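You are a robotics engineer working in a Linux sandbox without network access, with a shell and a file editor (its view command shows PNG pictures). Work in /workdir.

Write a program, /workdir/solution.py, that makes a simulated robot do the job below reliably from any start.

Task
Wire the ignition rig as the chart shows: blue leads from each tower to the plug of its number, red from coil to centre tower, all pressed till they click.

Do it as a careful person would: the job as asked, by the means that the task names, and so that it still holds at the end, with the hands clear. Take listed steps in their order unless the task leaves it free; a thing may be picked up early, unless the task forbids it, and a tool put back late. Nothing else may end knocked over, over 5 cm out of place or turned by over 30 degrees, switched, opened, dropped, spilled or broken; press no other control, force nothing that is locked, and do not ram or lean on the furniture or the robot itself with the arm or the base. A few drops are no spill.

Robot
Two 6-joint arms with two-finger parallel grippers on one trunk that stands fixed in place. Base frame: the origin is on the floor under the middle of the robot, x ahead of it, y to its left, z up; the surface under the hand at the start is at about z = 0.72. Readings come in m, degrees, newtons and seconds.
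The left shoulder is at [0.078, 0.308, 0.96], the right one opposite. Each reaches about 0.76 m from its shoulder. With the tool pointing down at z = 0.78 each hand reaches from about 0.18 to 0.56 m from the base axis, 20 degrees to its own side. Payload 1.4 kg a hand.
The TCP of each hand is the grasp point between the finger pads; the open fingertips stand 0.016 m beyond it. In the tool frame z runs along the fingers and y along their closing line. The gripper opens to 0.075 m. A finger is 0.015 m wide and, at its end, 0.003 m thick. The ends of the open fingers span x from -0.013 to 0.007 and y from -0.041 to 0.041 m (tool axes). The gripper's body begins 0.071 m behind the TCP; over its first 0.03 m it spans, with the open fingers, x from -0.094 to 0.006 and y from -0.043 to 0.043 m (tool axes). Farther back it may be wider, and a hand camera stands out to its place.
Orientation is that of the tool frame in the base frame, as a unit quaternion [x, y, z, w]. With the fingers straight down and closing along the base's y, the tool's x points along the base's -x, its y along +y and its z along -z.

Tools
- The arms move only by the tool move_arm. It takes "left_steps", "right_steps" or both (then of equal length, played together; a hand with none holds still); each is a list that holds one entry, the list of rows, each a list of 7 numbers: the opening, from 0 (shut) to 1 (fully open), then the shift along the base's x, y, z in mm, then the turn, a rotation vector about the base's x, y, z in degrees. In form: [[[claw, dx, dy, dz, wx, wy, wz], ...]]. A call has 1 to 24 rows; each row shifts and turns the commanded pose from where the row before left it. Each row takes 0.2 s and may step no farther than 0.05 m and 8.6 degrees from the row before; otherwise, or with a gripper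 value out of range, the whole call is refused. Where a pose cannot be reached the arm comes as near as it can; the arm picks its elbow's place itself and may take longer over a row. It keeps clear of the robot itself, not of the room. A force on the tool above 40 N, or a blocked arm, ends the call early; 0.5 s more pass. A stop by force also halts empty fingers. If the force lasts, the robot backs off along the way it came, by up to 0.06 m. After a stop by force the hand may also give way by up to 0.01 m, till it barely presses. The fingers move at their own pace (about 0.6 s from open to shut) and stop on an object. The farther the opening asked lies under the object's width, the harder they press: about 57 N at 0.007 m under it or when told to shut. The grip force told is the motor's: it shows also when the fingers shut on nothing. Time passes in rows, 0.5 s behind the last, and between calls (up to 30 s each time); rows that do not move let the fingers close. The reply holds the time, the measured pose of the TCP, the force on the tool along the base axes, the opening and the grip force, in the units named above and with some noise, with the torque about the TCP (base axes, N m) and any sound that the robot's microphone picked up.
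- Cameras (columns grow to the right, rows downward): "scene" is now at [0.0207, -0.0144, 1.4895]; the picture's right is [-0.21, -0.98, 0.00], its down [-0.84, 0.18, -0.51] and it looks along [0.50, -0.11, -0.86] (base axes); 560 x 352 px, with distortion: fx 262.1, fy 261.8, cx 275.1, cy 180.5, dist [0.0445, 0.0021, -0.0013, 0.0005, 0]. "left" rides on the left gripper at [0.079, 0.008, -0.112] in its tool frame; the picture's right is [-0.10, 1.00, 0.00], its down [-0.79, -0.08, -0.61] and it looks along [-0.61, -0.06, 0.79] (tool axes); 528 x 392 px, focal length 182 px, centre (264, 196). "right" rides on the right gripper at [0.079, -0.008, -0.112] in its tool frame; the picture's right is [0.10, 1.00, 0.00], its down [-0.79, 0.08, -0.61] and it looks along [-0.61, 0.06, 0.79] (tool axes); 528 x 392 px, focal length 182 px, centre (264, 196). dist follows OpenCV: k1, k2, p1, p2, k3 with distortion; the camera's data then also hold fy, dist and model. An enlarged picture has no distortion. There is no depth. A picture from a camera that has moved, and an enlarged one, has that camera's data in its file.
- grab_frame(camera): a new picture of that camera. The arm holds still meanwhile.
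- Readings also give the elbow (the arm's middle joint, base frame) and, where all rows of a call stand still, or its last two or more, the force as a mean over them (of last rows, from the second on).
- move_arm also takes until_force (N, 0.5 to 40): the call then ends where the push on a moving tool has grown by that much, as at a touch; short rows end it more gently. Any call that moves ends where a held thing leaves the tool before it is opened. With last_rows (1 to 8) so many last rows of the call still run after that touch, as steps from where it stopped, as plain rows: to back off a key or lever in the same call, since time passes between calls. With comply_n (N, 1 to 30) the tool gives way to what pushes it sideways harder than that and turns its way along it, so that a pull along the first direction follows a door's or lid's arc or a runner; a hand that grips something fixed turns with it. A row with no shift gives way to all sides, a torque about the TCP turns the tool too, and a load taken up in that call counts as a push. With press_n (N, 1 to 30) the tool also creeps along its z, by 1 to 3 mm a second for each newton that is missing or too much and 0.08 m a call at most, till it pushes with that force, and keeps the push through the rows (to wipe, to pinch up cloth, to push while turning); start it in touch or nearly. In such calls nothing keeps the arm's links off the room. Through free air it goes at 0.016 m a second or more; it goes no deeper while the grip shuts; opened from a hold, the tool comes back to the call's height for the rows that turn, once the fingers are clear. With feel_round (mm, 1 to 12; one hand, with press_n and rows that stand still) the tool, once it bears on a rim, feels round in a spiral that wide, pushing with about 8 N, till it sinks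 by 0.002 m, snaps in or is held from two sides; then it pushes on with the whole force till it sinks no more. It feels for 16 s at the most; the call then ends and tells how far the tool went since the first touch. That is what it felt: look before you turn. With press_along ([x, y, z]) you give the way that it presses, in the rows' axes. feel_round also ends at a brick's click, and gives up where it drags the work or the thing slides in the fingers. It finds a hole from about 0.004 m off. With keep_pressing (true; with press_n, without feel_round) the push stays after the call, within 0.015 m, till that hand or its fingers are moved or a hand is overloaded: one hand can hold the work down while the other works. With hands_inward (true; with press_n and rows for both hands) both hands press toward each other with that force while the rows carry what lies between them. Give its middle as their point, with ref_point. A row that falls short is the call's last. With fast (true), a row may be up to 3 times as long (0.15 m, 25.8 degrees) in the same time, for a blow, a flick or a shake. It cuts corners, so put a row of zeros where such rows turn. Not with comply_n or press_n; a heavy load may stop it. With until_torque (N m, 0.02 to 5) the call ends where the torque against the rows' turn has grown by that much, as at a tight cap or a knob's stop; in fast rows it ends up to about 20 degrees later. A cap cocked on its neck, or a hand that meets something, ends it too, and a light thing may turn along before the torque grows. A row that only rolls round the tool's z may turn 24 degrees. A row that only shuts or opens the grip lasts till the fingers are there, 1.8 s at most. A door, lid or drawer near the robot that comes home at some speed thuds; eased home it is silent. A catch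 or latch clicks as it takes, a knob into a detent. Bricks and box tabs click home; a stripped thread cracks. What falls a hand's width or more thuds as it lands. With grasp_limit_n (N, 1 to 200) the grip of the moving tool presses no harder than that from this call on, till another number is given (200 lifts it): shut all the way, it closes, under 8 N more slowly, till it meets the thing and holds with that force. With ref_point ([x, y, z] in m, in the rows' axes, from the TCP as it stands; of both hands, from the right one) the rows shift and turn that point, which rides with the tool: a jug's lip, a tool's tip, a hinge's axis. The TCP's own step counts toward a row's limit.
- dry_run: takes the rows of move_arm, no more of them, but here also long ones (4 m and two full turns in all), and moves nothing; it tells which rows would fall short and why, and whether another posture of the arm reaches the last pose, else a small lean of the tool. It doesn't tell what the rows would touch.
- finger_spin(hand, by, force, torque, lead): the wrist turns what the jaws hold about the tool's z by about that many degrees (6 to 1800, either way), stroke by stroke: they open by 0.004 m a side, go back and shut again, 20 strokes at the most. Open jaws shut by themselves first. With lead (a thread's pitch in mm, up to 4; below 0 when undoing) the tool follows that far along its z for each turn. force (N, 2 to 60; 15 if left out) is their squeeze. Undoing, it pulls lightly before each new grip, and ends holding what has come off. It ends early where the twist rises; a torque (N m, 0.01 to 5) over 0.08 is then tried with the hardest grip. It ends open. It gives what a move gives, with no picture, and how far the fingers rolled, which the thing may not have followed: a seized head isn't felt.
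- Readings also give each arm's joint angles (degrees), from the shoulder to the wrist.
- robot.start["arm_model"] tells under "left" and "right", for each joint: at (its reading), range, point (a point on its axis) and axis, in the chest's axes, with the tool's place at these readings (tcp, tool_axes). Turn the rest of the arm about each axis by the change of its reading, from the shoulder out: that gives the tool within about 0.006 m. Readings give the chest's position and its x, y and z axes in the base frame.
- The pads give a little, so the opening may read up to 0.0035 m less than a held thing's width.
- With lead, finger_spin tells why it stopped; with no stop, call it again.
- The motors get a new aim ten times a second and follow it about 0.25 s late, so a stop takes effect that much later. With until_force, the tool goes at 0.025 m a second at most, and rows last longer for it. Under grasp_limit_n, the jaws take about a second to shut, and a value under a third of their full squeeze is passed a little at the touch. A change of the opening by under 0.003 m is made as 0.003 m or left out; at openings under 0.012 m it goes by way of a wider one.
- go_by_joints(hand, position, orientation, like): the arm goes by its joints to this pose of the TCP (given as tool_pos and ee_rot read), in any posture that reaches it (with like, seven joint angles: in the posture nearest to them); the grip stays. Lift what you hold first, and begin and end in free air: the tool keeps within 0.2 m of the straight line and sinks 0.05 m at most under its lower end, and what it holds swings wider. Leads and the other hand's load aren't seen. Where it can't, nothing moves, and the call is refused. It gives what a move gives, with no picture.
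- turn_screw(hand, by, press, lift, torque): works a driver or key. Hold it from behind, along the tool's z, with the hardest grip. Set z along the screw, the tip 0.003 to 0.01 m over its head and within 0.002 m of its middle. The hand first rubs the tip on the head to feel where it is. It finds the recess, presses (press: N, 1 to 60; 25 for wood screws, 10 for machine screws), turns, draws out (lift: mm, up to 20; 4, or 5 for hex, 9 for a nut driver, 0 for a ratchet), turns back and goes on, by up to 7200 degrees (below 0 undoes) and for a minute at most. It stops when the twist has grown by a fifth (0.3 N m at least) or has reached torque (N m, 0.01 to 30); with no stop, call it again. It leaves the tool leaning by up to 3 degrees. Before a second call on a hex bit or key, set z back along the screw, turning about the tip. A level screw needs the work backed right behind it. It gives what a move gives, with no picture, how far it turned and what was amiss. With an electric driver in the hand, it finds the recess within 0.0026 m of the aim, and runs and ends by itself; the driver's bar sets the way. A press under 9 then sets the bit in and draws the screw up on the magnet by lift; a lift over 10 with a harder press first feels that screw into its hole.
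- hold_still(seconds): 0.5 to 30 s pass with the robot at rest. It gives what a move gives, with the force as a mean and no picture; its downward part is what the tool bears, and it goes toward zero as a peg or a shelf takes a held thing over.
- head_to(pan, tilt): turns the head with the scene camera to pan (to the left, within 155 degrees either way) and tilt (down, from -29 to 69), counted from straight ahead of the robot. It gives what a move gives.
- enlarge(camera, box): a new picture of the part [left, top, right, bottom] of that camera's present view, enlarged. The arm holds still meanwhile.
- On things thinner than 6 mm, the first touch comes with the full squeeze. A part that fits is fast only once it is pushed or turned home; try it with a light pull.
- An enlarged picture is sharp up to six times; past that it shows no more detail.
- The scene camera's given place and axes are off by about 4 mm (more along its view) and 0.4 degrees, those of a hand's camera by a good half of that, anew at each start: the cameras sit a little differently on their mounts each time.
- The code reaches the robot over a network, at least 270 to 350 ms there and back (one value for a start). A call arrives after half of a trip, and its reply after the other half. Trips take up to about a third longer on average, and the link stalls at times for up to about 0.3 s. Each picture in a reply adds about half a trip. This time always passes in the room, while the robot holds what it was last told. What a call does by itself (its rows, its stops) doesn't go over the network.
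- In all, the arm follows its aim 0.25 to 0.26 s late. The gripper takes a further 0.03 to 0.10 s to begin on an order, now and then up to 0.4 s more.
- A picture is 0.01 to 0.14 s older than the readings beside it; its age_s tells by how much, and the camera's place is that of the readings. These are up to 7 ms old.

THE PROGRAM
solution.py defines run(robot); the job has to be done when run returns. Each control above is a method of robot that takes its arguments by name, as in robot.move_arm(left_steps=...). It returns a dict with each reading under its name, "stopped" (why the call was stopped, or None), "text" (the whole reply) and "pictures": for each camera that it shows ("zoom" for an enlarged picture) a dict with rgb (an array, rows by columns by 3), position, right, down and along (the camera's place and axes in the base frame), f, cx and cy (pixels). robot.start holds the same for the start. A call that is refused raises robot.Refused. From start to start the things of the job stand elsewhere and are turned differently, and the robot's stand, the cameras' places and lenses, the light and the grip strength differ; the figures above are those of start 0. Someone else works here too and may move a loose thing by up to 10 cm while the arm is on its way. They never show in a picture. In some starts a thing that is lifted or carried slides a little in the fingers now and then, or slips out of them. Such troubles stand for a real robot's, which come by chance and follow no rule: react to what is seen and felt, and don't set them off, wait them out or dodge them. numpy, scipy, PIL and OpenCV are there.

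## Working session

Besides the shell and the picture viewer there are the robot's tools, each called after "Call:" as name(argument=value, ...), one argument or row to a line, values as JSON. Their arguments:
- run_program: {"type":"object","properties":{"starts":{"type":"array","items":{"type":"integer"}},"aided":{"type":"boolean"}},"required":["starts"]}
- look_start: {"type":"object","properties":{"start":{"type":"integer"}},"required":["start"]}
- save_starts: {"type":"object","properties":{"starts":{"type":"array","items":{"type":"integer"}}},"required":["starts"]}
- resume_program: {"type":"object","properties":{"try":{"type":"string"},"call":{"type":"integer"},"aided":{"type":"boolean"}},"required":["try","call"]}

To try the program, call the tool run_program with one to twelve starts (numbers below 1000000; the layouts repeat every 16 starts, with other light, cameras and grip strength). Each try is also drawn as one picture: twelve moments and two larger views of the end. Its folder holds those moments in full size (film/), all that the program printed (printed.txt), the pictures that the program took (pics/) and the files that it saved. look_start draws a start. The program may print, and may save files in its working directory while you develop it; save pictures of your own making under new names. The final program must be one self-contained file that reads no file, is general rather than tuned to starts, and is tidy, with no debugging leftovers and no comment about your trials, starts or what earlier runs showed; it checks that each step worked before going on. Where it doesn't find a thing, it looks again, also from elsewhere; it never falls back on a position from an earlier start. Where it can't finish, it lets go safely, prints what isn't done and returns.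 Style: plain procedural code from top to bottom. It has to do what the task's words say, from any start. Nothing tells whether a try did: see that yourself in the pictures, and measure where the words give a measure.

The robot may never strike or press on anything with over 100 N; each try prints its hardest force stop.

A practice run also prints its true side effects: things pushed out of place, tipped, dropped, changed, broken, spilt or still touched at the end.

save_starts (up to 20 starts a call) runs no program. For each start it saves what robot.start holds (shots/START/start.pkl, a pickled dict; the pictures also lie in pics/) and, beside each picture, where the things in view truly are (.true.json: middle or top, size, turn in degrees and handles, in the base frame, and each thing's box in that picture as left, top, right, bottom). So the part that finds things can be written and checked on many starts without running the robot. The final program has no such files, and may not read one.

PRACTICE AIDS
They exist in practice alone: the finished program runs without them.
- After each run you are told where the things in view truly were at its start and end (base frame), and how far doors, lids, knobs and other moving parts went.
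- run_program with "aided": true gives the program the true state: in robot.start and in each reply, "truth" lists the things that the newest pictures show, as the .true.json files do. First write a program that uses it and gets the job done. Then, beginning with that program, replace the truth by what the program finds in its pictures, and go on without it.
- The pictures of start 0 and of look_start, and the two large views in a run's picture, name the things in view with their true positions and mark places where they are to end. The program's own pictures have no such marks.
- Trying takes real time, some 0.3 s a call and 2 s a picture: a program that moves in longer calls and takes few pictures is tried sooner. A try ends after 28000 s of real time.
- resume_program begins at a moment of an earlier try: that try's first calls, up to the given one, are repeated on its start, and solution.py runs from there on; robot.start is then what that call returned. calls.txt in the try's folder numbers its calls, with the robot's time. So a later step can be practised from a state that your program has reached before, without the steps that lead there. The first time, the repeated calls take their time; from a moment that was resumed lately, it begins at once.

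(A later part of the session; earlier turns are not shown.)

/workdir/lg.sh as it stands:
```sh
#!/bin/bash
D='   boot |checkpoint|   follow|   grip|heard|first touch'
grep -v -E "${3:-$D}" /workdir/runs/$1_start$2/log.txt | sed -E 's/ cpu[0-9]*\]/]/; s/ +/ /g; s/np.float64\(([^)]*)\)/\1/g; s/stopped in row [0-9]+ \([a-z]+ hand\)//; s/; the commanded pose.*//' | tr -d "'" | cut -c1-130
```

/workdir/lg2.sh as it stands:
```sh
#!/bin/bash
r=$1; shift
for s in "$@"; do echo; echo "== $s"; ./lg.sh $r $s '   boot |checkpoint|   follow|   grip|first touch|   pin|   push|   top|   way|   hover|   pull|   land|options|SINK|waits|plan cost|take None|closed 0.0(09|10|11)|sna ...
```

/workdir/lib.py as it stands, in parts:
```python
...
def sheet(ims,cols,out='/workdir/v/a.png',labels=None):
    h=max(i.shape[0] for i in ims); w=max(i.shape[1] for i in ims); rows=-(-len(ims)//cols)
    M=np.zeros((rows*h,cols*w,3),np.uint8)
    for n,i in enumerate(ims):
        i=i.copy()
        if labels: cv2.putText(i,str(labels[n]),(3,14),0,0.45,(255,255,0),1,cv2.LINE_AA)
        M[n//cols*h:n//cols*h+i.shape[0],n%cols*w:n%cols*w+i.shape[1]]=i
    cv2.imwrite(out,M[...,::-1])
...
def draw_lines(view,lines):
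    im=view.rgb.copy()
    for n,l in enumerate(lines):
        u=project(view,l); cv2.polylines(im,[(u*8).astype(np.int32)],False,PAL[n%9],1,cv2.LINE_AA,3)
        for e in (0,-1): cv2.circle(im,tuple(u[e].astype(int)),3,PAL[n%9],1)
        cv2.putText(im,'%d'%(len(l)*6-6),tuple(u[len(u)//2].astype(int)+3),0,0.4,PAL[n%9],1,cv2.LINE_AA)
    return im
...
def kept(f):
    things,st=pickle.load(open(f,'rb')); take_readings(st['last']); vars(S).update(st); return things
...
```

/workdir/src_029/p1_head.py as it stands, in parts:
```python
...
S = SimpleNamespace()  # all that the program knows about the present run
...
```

```bash
cd /workdir && ./lg2.sh 030 0 1 2 3 6 7 | cut -c1-4200
```

```text
== 0
52: JOB (tower 1, plug 1)|71: pick [0.0499 0.25 0.7249] L|82: scan [(0.55, 270)] |82: tc 4.5 T [20. 10.]|91: scan [(0.86, 228)] |91: tc 1.0 F [-40. 20.]|125: scan [(0.72, 276)] |125: tc 2.0 F [50. 30.]|148: seat L tower 1 {L: -20, R: -30} cost 1.5 [ 45. -26. -10.]|165: eased T|169: seat R plug 1 {L: -20, R: -30} cost 0.9 [-39. -18. 7.]|188: eased F|190: press plug 1 0.7|214: inspect [282, 6]|214: JOB (tower 2, plug 2)|231: pick 0.05 0.249 None|252: pick 0.11 -0.23 R|262: scan [(0.5, 168)] |262: tc 4.8 F [-80. 10.]|296: scan [(0.85, 282), (0.48, 282)] tangled|296: take tangled|322: pick 0.05 0.279 L|331: scan [(0.7, 96)] |331: tc 0.0 F [-10. 20.]|363: scan [(0.84, 300)] |363: tc 1.0 F [-60. 20.]|391: seat L tower 2 {L: -100, R: -70} cost 2.5 [-59. -20. 9.]|433: eased F|435: press tower 2 3.3|448: STOP :  41 N |450: press tower 2 3.0|466: seat R plug 2 {L: -100, R: -70} cost 1.5 [ -8. -18. 8.]|577: seat failed|577: seat R plug 2 {L: -100, R: -40} cost 4.7 [ 3. -19. 5.]|690: seat failed|690: seat R plug 2 {L: -100, R: -10} cost 8.5 [ 2. -23. 3.]|808: TIME|
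== 1
54: JOB (tower 1, plug 1)|74: pick 0.08 0.219 L|84: scan [(0.87, 300), (0.74, 300), (0.49, 300)] tangled|84: take tangled|114: pick 0.07 0.190 L|123: scan [(0.88, 306), (0.69, 294)] |123: tc 6.5 F [140. -15.]|156: scan [(0.84, 282)] |156: tc 3.3 T [ 40. -15.]|164: scan [] |164: tc inf|172: scan [(0.9, 282)] |172: tc 3.2 T [ 40. -15.]|181: scan [(0.9, 306)] |181: tc 1.5 F [ 40. -15.]|204: regrip [R]|218: scan [(0.86, 270)] |218: tc 0.4 F [20. 30.]|231: seat L tower 1 {L: 40, R: 40} cost 1.8 [36. 13. 6.]|251: STOP :  40 N |252: eased T|255: seat R plug 1 {L: 40, R: 40} cost 1.3 [ 22. -31. -5.]|371: seat failed|371: seat R plug 1 {L: 40, R: 10} cost 5.1 [ 24. -39. -8.]|395: eased F|397: press plug 1 0.5|424: inspect [294, 300]|424: JOB (tower 2, plug 2)|447: pick 0.08 0.190 L|448: {heard: thud}|457: scan [(0.77, 306), (0.65, 294)] |457: tc 3.2 F [-60. 30.]|491: scan [(0.64, 300)] |491: tc 1.6 T [-20. 20.]|500: scan [(0.87, 282)] |500: tc 0.1 F [-20. 20.]|524: seat R plug 2 {L: -110, R: -30} cost 3.7 [-58. -27. 16.]|636: seat failed|636: seat L tower 2 {L: -150, R: 20} cost 6.4 [-15. -20. 3.]|639: regrip [L]|653: scan [(0.88, 156), (0.87, 168)] tangled|653: take tangled|683: STOP :  46 N |686: pick 0.04 0.129 None|711: pick 0.05 -0.25 R|721: scan [(0.76, 300)] |721: tc 210.8|730: scan [(0.7, 288)] |730: tc 116.9|740: scan [(0.57, 288), (0.63, 306)] |740: tc 0.4 F [-30. 10.]|742: TIME|
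== 2
52: JOB (tower 1, plug 1)|72: pick 0.04 0.250 L|81: scan [(0.8, 168)] |81: tc 0.4 F [-40. 10.]|114: scan [] |114: tc inf|123: scan [(0.9, 294)] |123: tc 1.4 F [-40. 10.]|149: seat L tower 1 {L: -90, R: -80} cost 2.7 [-40. -10. 5.]|168: eased F|170: press tower 1 1.9|186: seat R plug 1 {L: -90, R: -80} cost 2.2 [-41. -11. 5.]|291: seat failed|291: seat R plug 1 {L: -90, R: -50} cost 5.5 [-43. -15. 7.]|317: eased F|319: press plug 1 0.7|343: inspect [294, 294]|343: JOB (tower 2, plug 2)|363: pick 0.01 0.249 L|372: scan [(0.86, 144)] |372: tc 0.1 F [-10. 20.]|404: scan [(0.8, 306)] |404: tc 0.4 F [-40. 10.]|423: seat R plug 2 {L: -140, R: 130} cost 1.8 [ -9. -22. 6.]|426: seat L tower 2 {L: -100, R: -70} cost 2.0 [-42. -12. 4.]|465: eased F|467: press tower 2 1.9|481: seat R plug 2 {L: -100, R: -50} cost 1.6 [ -2. -23. 3.]|601: seat failed|601: seat R plug 2 {L: -100, R: -20} cost 5.1 [ 2. -31. 2.]|703: seat failed|703: seat R plug 2 {L: -100, R: 10} cost 9.3 [ 2. -42. 2.]|791: TIME|
== 3
50: JOB (tower 1, plug 1)|72: pick 0.02 -0.22 R|81: scan [(0.75, 126), (0.66, 300)] |81: tc 2.4 F [ 40. -15.]|109: scan [(0.75, 282)] |109: tc 0.0 F [ 0. 20.]|131: seat L tower 1 {L: 40, R: 50} cost 1.7 [38. 15. 9.]|156: eased T|159: seat R plug 1 {L: 40, R: 50} cost 1.1 [ -1. -18. -1.]|179: eased F|181: press plug 1 0.1|207: inspect [300, 174]|207: JOB (tower 2, plug 2)|227: pick 0.14 0.219 None|253: pick 0.04 -0.23 None|273: pick 0.20 0.189 L|283: scan [(0.76, 198), (0.79, 30)] |283: tc 0.0 F [-20. 10.]|317: scan [(0.84, 288)] |317: tc 1.3 F [-60. 20.]|343: seat R plug 2 {L: -140, R: 130} cost 2.7 [-23. -10. 4.]|363: eased F|365: press plug 2 0.6|384: seat L tower 2 {L: -140, R: 130} cost 1.9 [-59. -19. 12.]|401: STOP :  41 N |401: eased F|403: press tower 2 1.1|430: inspect [288, 294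, 294, 294]|430: JOB (tower 5, plug 5)|453: pick 0.05 -0.22 None|474: pick [0.05 0.28 0.7249] L|485: scan [(0.79, 258), (0.7, 294)] |485: tc 1.5 F [ 0. 10.]|522: scan [(0.81, 306)] |522: tc 2.1 F [ 50. -15.]|542: seat R tower 5 {L: 70, R: 100} cost 2.2 [ -2. -11. -4.]|591: eased F|593: press tower 5 0.3|608: seat L plug 5 {L: 70, R: 100} cost 2.2 [42. 11. 7.]|637: STOP : the arm was blocked|707: seat failed|707: seat L plug 5 {L: 40, R: 100} cost 5.6 [45. 11. 2.]|814: seat failed|814: seat L plug 5 {L: 10, R: 100} cost 10.6 [46. 10. 2.]|837: TIME|
== 6
50: JOB (tower 1, plug 1)|71: pick 0.11 0.249 L|81: scan [(0.83, 294), (0.78, 288)] |81: tc 4.0 F [-60. 20.]|110: scan [(0.78, 294)] |110: tc 4.7 F [-60. -15.]|131: regrip [R]|144: scan [] |144: tc inf|153: scan [(0.72, 126)] |153: tc 7.1 T [ 60. -15.]|161: scan [(0.57, 294)] |161: tc 3.9 F [-60. 20.]|183: closed 0.0269|192: scan [(0.84, 276)] |192: tc 2.7 F [-40. 10.]|220: seat L tower 1 {L: -130, R: -30} cost 9.9 [-58. 16. -6.]|224: regrip [L]|238: scan [(0.77, 294)] |238: tc 4.5 T [60. 10.]|247: scan [(0.86, 294)] |247: tc 3.8 F [-60. 0.]|265: seat L tower 1 {L: -110, R: -30} cost 7.9 [-62. -1. -1.]|282: eased T|286: seat R plug 1 {L: -110, R: -30} cost 6.2 [-84. -5. 7.]|305: eased F|307: press plug 1 1.5|334: inspect [306, 294]|334: JOB (tower 2, plug 2)|355: pick 0.10 0.250 L|365: scan [(0.84, 138), (0.88, 108)] |365: tc 0.1 F [-20. 10.]|400: scan [] |400: tc inf|409: scan [(0.82, 288)] |409: tc 0.4 F [-50. 10.]|435: seat L tower 2 {L: -150, R: -110} cost 2.1 [-50. -9. 3.]|451: eased F|453: press tower 2 2.4|469: seat R plug 2 {L: -150, R: -110} cost 1.3 [-20. -11. 0.]|486: eased T|498: inspect [294, 294, 300, 300]|498: JOB (tower 5, plug 5)|522: pick 0.11 -0.25 R|531: scan [(0.67, 306), (0.61, 294)] |531: tc 2.5 F [20.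 30.]|564: scan [(0.59, 276)] |564: tc 2.1 F [-20. 20.]|587: seat L plug 5 {L: -50, R: 40} cost 3.3 [ 19. -30. -5.]|588: {heard: thud}|605: eased T|608: seat R tower 5 {L: -50, R: 40} cost 3.1 [-25. -20. 0.]|631: eased F|633: press tower 5 0.4|667: inspect [306, 294, 306, 60, 90, 258]|667: JOB (tower 6, plug 6)|689: pick [0.0799 0.22 0.7251] L|698: scan [(0.71, 186)] |698: tc 11.3 T [80. 30.]|708: scan [(0.77, 294), (0.92, 294)] |708: tc 1.4 F [-20. 20.]|740: scan [(0.78, 264)] |740: tc 0.8 F [30. 10.]|760: seat R tower 6 {L: -20, R: 10} cost 1.3 [-25. -20. 6.]|779: eased F|779: TIME|
== 7
57: JOB (tower 1, plug 1)|77: pick 0.11 0.220 L|87: scan [(0.84, 306), (0.79, 120), (0.86, 258)] tangled|87: take tangled|115: pick 0.05 0.219 L|124: scan [(0.79, 252), (0.62, 90)] |124: tc 5.1 T [40. 20.]|132: scan [(0.64, 282), (0.9, 306), (0.67, 270)] tangled|132: take tangled|158: pick 0.02 0.250 L|161: {heard: thud}|167: scan [(0.8, 300)] |167: tc 0.6 F [ 0. 10.]|197: scan [(0.79, 282)] |197: tc 1.8 F [50. 30.]|222: seat L tower 1 {L: -20, R: -30} cost 1.4 [ 48. -26. -14.]|320: seat failed|320: seat L tower 1 {L: 10, R: -40} cost 4.7 [ 45. -27. -17.]|337: eased T|341: seat R plug 1 {L: 10, R: -40} cost 1.0 [ 1. -10. -1.]|359: seat failed|359: seat R plug 1 {L: 10, R: -10} cost 4.1 [ 1. -10. 3.]|377: eased T|389: inspect [294, 300]|389: JOB (tower 2, plug 2)|410: pick 0.02 -0.23 R|420: scan [(0.77, 138), (0.46, 288)] |420: tc 2.2 F [-40. 30.]|437: scan [(0.72, 138), (0.55, 72)] |437: tc 6.7 T [30. 20.]|445: scan [(0.81, 288), (0.76, 138)] |445: tc 2.0 F [20. 30.]|472: scan [(0.78, 222)] |472: tc 8.6 F [-30. 30.]|482: scan [(0.74, 246)] |482: tc 8.9 F [-40. 10.]|491: scan [(0.88, 240)] |491: tc 9.9 T [-20. 20.]|501: scan [] |501: tc inf|510: scan [(0.8, 240)] |510: tc 8.5 F [-30. 30.]|533: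 seat L tower 2 {L: -40, R: 50} cost 3.3 [ 21. -31. -8.]|576: seat failed|576: seat L tower 2 {L: 0, R: -10} cost 7.2 [ 15. -29. -8.]|601: eased F|662: seat failed|662: seat L tower 2 {L: -70, R: 30} cost 9.4 [ 2. -38. -9.]|677: eased T|681: seat R plug 2 {L: -70, R: 30} cost 3.2 [-32. -32. 4.]|754: eased F|756: press plug 2 0.7|773: TIME|
```

```bash
cd /workdir && cat t27.py t39.py; python3 t27.py 030 5 283 287 294 300 305 311 323 2>&1 | tail -3
```

```text
from lib import *
ims=[];lab=[]
r,s=sys.argv[1:3]
for n in sys.argv[3:]:
    f=glob.glob(f'runs/{r}_start{s}/keep_{int(n):04d}_*.pkl')[0]
    V,B=kept(f)[:2]
    for k in range(3):
        if k<len(V): ims.append(draw_boot(V[k],B,size=260,half=0.045)); lab.append(n+V[k].camera)
        else: ims.append(np.zeros((260,260,3),np.uint8)); lab.append('')
sheet(ims,6,labels=lab)
from lib import *
ims=[];lab=[]
for a in sys.argv[1:]:
    r,s,n=a.split(':')
    f=glob.glob(f'runs/{r}_start{s}/keep_{int(n):04d}_*.pkl')[0]
    V=kept(f)[0]
    for v in (V if isinstance(V,list) else [V]):
        ims.append((255*(cv2.resize(v.rgb,(480,356))/255.)**0.6).astype(np.uint8)); lab.append(a+v.camera)
sheet(ims,4,labels=lab)
```

View /workdir/v/a.png

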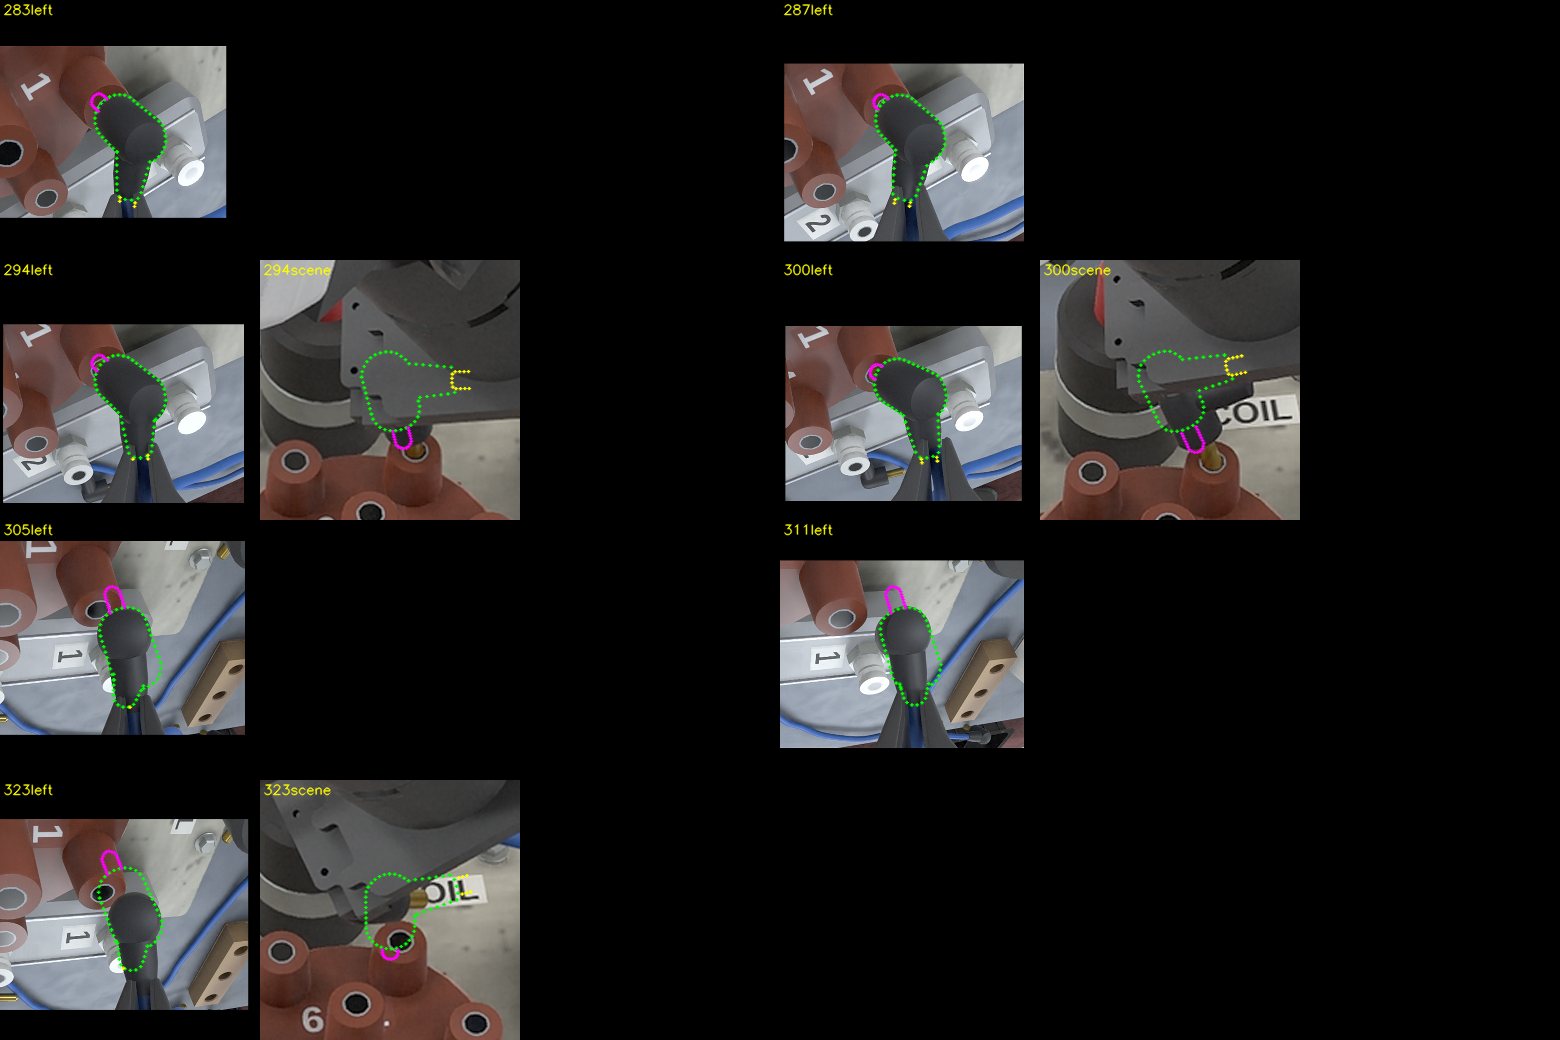

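```bash
cd /workdir && for s in 0 1 2 3 4 5 6 7; do tail -1 runs/030_start$s/log.txt; done; ./lg.sh 030 1 '   boot |checkpoint|   follow|first touch' | awk -F'[][ ]' '$2>=636 && $2<=690' | cut -c1-140; ./lg.sh 030 3 '   boot |checkpoint|   follow|first touch' | awk -F'[][ ]' '$2>=608 && $2<=650' | cut -c1-140; sed -n 678,686p runs/030_start1/calls.txt | cut -c1-200; ls runs/030_start6 | head -30
```

```text
[808 1500s cpu88] TIME
[742 1500s cpu124] TIME
[791 1502s cpu73] TIME
[837 1502s cpu87] TIME
[685 1504s cpu220] TIME
[763 1507s cpu109] TIME
[779 1502s cpu153] TIME
[773 1503s cpu126] TIME
[636 1252s] grip right [0.61 0.67] [0.2 0.4 0.3] [ 0. 3. -3.]
[636 1252s] seat failed
[636 1252s] waits {left: 0.2, right: 0.2}
[636 1252s] seat left tower 2 {left: -150.0, right: 20.0} cost 6.4 [-15. -20. 3.]
[636 1252s] way 84 0.001
[639 1260s] grip left [0.7 0.67] [ 1.1 -0.2 0.1] [-14. -1. -1.]
[639 1260s] regrip [left]
[653 1296s] scan [(0.88, 156), (0.87, 168)] tangled
[653 1296s] take tangled
[671 1345s] options [-2.5]
[683 1362s] STOP : the force on the tool passed its limit at 46 N (the readings are fro
[686 1365s] pick [0.0496 0.1294 0.7256] None
[608 1151s] seat left plug 5 {left: 70.0, right: 100.0} cost 2.2 [42. 11. 7.]
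[611 1152s] grip left [0.67 0.6 ] [ 0.3 -0.9 0.1] [-1. -1. 2.]
[613 1156s] hover [ 0.3 0.7 -0. ] [ 0. -0. 1.] q3 140
[614 1156s] pin [-2.2 2.6 22.7] read [-1.2 1.2 20.7] 0.73 0.92
[616 1158s] pin [ 3.8 -0.7 11.3] read [ 4.2 -0.6 10.7] 0.72 0.92
[619 1164s] pin [ 0.1 0.1 -2.8] read [-2.2 1.4 -4.5] 0.44 0.83
[621 1169s] pin [ 0.3 0.1 -2.9] read [-2.7 0.7 -5.8] 0.44 0.82
[623 1174s] pin [ 0.7 0.1 -3.4] read [-3.1 1.2 -7. ] 0.42 0.8
[625 1179s] pin [ 0.8 0.1 -3.5] read [-4. -0.1 -7. ] 0.42 0.79
[627 1184s] pin [ 0.8 0.1 -3.5] read [-4.2 -0.7 -7.2] 0.41 0.78
[629 1190s] pin [ 0.7 0.1 -3.5] read [-4. -0.6 -7.6] 0.41 0.77
[630 1192s] SINK False
[631 1194s] pull 0 -7.4 [-1. 3. 2.] 0.0101
[632 1195s] pull 4 -6.3 [-5. 7. 1.] 0.0101
[633 1197s] pull 8 -5.6 [-10. 12. 4.] 0.0101
[634 1199s] pull 12 -3.3 [-12. 12. -0.] 0.0101
[635 1200s] pull 16 -1.4 [-11. 15. -5.] 0.0101
[636 1202s] pull 20 0.6 [ -5. 13. -12.] 0.0101
[637 1204s] STOP : the arm was blocked
[637 1204s] pull 24 -4.1 [-13. 17. -14.] 0.0101
[638 1207s] pull 28 141.8 [-4. 4. 2.] 0.0101
[641 1213s] grip left [0.7] [ 0.1 -0.8 -0.3] [-0. -1. 4.]
[642 1218s] hover [1.3 0.3 0.1] [-2. -1. 3.] q3 141
[643 1218s] pin [-0.8 3.8 24.4] read [ 0.6 4.2 23.4] 0.21 0.94
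[645 1220s] pin [-6.2 -8.1 7.2] read [-0.6 1.1 5.5] 0.24 0.67
[647 1222s] pin [-5.3 -8.1 6.2] read [-0.2 0.4 6.1] 0.24 0.67
[649 1224s] pin [-11.6 -0.8 11.9] read [ 1.9 -1.6 9. ] 0.25 0.72
678 1355.5 s enlarge
679 1356.7 s move_arm
680 1357.7 s move_arm
681 1358.7 s move_arm
682 1359.8 s move_arm
683 1361.5 s move_arm
684 1362.7 s move_arm
685 1364.0 s move_arm
686 1365.2 s move_arm
calls.txt
ck_0050.pkl
ck_0103.pkl
ck_0131.pkl
ck_0133.pkl
ck_0220.pkl
ck_0224.pkl
ck_0226.pkl
ck_0265.pkl
ck_0286.pkl
ck_0325.pkl
ck_0334.pkl
ck_0393.pkl
ck_0435.pkl
ck_0469.pkl
ck_0489.pkl
ck_0498.pkl
ck_0557.pkl
ck_0587.pkl
ck_0608.pkl
ck_0658.pkl
ck_0667.pkl
ck_0732.pkl
ck_0760.pkl
film
film.png
keep_0061_pick.pkl
keep_0081_air.pkl
keep_0085_hand.pkl
keep_0087_hand.pkl
```

```bash
cd /workdir && ls runs/030_start6/*rig*; python3 - <<'E'
from lib import *
ims=[];lab=[]
for n in (498,667):
    V=kept(f'runs/030_start6/keep_{n:04d}_rig.pkl')[0]
    for v in V[:3]:
        ims.append(cv2.resize(draw_lines(v,S.plugged_lines),(640,440))); lab.append(str(n)+v.camera)
sheet(ims,3,labels=lab)
E
```

```text
runs/030_start6/keep_0334_rig.pkl
runs/030_start6/keep_0498_rig.pkl
runs/030_start6/keep_0667_rig.pkl
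```

View /workdir/v/a.png

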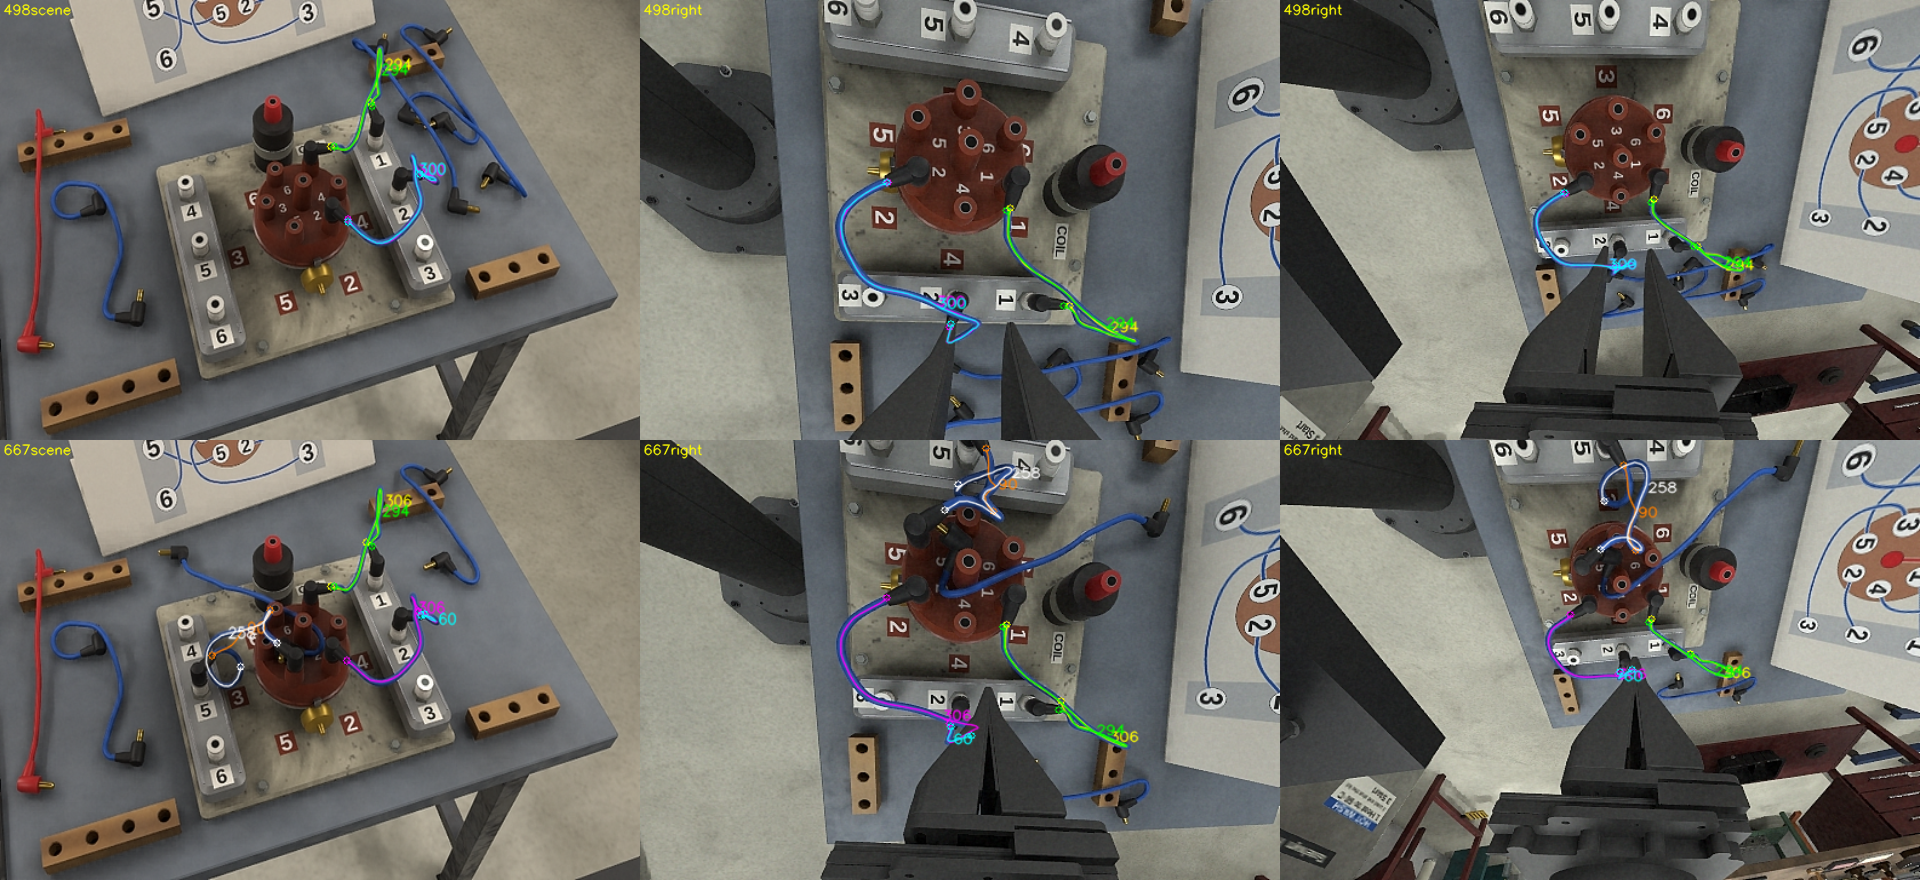

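```bash
cd /workdir && python3 t45.py 030 0 1 2 3 5 6 7 | sed -E 's/ +/ /g' | cut -c1-120 | awk 'NR%2==1'
```

```text
0 159 q3 63 sl 56 pre [ 0.9 -0.3 6.9] 1.0 u -8.6 v 0.1 z -4.2 0.48 [0. 0. 0. 0.] 
0 403 q3 93 sl 49 pre [-2.2 0.8 3.7] 1.0 u -5.6 v -0.5 z -4.3 0.51 [0. 0. 0. 0.] 
0 477 q3 101 sl 39 pre [-2. 0.4 11.6] 1.0 u 0.6 v -0.3 z 1.1 0.19 [1. 0.4 0. 0. ] CABLE
0 530 q3 101 sl 39 pre [-6.3 2. 13.8] 0.0 u 3.7 v 0.6 z -2.1 0.19 [0. 0. 0.8 0. ] 
0 587 q3 105 sl 38 pre [-1.5 -2.2 6.4] 1.0 u 1.3 v 0.8 z 0.3 0.55 [1. 1. 1. 1.] 
0 645 q3 106 sl 40 pre [0.1 1.3 8.5] 1.0 u 3.0 v 1.1 z 1.8 0.62 [1. 1. 1. 1.] 
0 700 q3 112 sl 40 pre [-1. 0.1 5.5] 1.0 u -4.7 v 0.2 z -3.3 0.48 [0. 0. 0. 1.] 
0 761 q3 111 sl 39 pre [0.5 0.4 8.4] 1.0 u 2.3 v 0.2 z 2.4 0.62 [1. 1. 1. 1.] 
1 245 q3 85 sl 37 pre [0.7 0.6 7.4] 1.0 u -4.9 v 0.1 z -6.7 0.44 [0. 0. 0. 0.6] 
1 292 q3 129 sl 50 pre [ 2. -0.2 8.2] 1.0 u -5.7 v 0.2 z -4.4 0.45 [0. 0. 0. 0.] 
1 349 q3 136 sl 56 pre [ 1. -0.9 7.2] 1.0 u -7.2 v 0.3 z -4.4 0.5 [0. 0. 0. 0.] 
1 535 q3 158 sl 56 pre [-0.9 0.9 6.1] 1.0 u -7.8 v -0.5 z -3.7 0.46 [0. 0. 0. 0.] 
1 590 q3 156 sl 54 pre [ 1.1 -1.3 6.8] 1.0 u 3.6 v -1.5 z 0.6 0.58 [1. 1. 1. 1.] 
2 161 q3 69 sl 39 pre [1.6 1.4 9.3] 1.0 u -3.7 v 1.2 z -3.3 0.45 [0.3 1. 1. 1. ] 
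2 225 q3 130 sl 45 pre [ 2.3 -0.5 2.8] 1.0 u 3.8 v -0.6 z 1.2 0.5 [1. 1. 1. 1.] 
2 274 q3 130 sl 46 pre [-0.3 0.8 10. ] 0.0 u 3.4 v 2.5 z 2.4 0.45 [0. 0. 0. 0.] CABLE
2 435 q3 88 sl 37 pre [-3.4 1.6 11.8] 1.0 u -3.4 v -0.4 z -3.4 0.41 [0. 0.9 1. 1. ] 
2 491 q3 105 sl 45 pre [2.5 2.2 7.5] 1.0 u -5.2 v 0.1 z -2.9 0.45 [0. 0. 0. 1.] 
2 550 q3 103 sl 44 pre [0.5 2.4 7.1] 1.0 u -4.1 v 0.2 z -2.3 0.49 [0. 0. 1. 1.] 
2 612 q3 115 sl 48 pre [ 1.5 -0.5 4.4] 1.0 u 3.2 v 0.3 z 0.8 0.62 [1. 1. 1. 1.] 
2 665 q3 120 sl 53 pre [ 1.3 0.7 10.9] 1.0 u 4.6 v 1.2 z 1.4 0.64 [1. 1. 1. 1.] 
2 712 q3 133 sl 56 pre [ 1.1 -0.1 7. ] 1.0 u 3.0 v -0.3 z 0.8 0.61 [1. 1. 1. 1.] 
2 758 q3 136 sl 59 pre [1. 0.2 7.3] 1.0 u -6.7 v 0.1 z -3.2 0.49 [0. 0. 0. 0.] 
3 143 q3 83 sl 36 pre [-0.9 3.1 4.7] 1.0 u 3.2 v 1.4 z 2.9 0.63 [1. 1. 1. 1.] 
3 354 q3 86 sl 42 pre [0.2 0.3 7.9] 1.0 u -4.5 v -0.0 z -5.1 0.37 [0. 0. 0.2 1. ] 
3 553 q3 104 sl 31 pre [-0.9 -2. 6.5] 0.0 u -3.7 v 0.3 z -3.3 0.34 [0. 0. 0.2 0. ] 
3 619 q3 140 sl 38 pre [ 3.7 -0.9 11.3] 1.0 u -3.1 v -0.2 z -3.3 0.44 [0. 1. 1. 1.] 
3 767 q3 127 sl 38 pre [-0.6 2. 7.4] 1.0 u -3.8 v 0.1 z -3.9 0.44 [0. 0. 1. 1.] 
3 824 q3 100 sl 39 pre [1. 1.3 7.8] 1.0 u -3.6 v -0.1 z -2.3 0.37 [1. 1. 1. 1.] 
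5 400 q3 72 sl 71 pre [-0. 3.5 10.8] 1.0 u -5.6 v 0.1 z -1.7 0.36 [0. 0. 1. 1.] 
5 466 q3 75 sl 42 pre [-0. 0.5 11.9] 1.0 u 0.9 v 0.9 z 0.7 0.61 [1. 1. 1. 1.] 
5 526 q3 81 sl 47 pre [-0.3 2.8 10.4] 1.0 u 1.4 v -0.6 z 0.6 0.63 [1. 1. 1. 1.] 
5 583 q3 101 sl 52 pre [2.6 2.1 8.3] 1.0 u 0.6 v 0.4 z 0.1 0.58 [1. 1. 1. 1.] 
5 641 q3 102 sl 52 pre [1.7 2.5 7.2] 1.0 u -5.5 v -0.0 z -3.9 0.53 [0. 0. 0. 0.8] 
6 276 q3 37 sl 46 pre [-0.9 2.6 5.5] 1.0 u -6.8 v -0.2 z -5.9 0.45 [0. 0. 0. 0.] 
6 446 q3 80 sl 42 pre [-1.1 0.1 6.3] 1.0 u -5.8 v -0.4 z -7.5 0.44 [0. 0. 0. 0.] 
6 599 q3 45 sl 48 pre [1.1 0.2 7. ] 1.0 u -10.7 v 0.2 z -7.7 0.42 [0. 0. 0. 0.] 
6 770 q3 71 sl 44 pre [ 2.2 -1.8 6.1] 1.0 u 0.1 v -2.5 z -2.2 0.52 [0.2 1. 0.3 1. ] 
7 258 q3 46 sl 58 pre [-3.8 1.2 4.3] 1.0 u 8.8 v 2.9 z 1.7 0.69 [0. 1. 1. 1.] 
7 303 q3 50 sl 57 pre [ 2.7 1.6 10.2] 1.0 u 5.2 v 0.3 z 3.4 0.62 [1. 1. 1. 1.] 
7 353 q3 42 sl 31 pre [-3.3 -1.1 2.5] 1.0 u 2.9 v 0.3 z -4.1 0.58 [1. 1. 1. 1.] 
7 547 q3 39 sl 48 pre [-1.2 1.4 7.6] 1.0 u -31.4 v -1.8 z -15.2 0.12 [1. 1. 1. 1.] 
7 588 q3 44 sl 53 pre [ 0.8 -1. 8.9] 1.0 u -4.9 v 1.7 z -5.0 0.42 [1. 1. 1. 1.] 
7 645 q3 34 sl 56 pre [ 0.6 -0.2 7.9] 1.0 u -6.0 v 2.5 z -3.7 0.46 [1. 1. 1. 1.] 
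7 692 q3 79 sl 59 pre [2.2 0.8 7. ] 1.0 u 4.4 v -0.0 z 2.5 0.48 [1. 1. 1. 1.] 
7 747 q3 59 sl 65 pre [-0.8 0.5 9. ] 1.0 u -15.5 v -0.2 z -8.5 0.4 [0. 0. 0. 0.] 
```

```bash
cd /workdir && cat t47.py t48.py; python3 t47.py 030:6:531 030:6:564 030:7:472 030:7:510
```

```text
from lib import *
ims=[];lab=[]
for a in sys.argv[1:]:
    r,s,n=a.split(':')
    V,holder,colour=kept(f'runs/{r}_start{s}/keep_{int(n):04d}_air.pkl')
    for v in V:
        h,w=v.rgb.shape[:2]; k=min(400/w,300/h)
        ims.append((255*(cv2.resize(v.rgb,None,fx=k,fy=k,interpolation=cv2.INTER_AREA)/255.)**0.7).astype(np.uint8)); lab.append(a+v.camera)
    while len(ims)%4: ims.append(np.zeros((9,9,3),np.uint8)); lab.append('')
sheet(ims,4,labels=lab)
from lib import *
import builtins
for a in sys.argv[1:]:
    r,s,n=a.split(':')
    views,holder,colour=kept(f'runs/{r}_start{s}/keep_{int(n):04d}_air.pkl')
    top=tool(holder)[:3,3]; held=tool(holder)@S.held[holder] if holder in S.held else None
    around=lambda p:(norm(p[..., :2]-top[:2])<0.22)&(p[...,2]<top[2]+0.12)&(p[...,2]>0.9)
    free=lambda p:around(p)&(True if held is None else norm(p-carry(held,PIN_MIDDLE))>0.025)
    say=lambda *a:None
    print(a,'held' if held is not None else 'cable', None if held is None else ((held[:3,3]-top)*1000).round())
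    for b in find_boots(views,colour,free): print('   %.2f'%b.share,6*len(b.line),((b.pose[:3,3]-top)*1000).round(),b.pose[:3,2].round(1),b.pose[:3,0].round(1),'end',((b.line[-1]-top)*1000).round())
```

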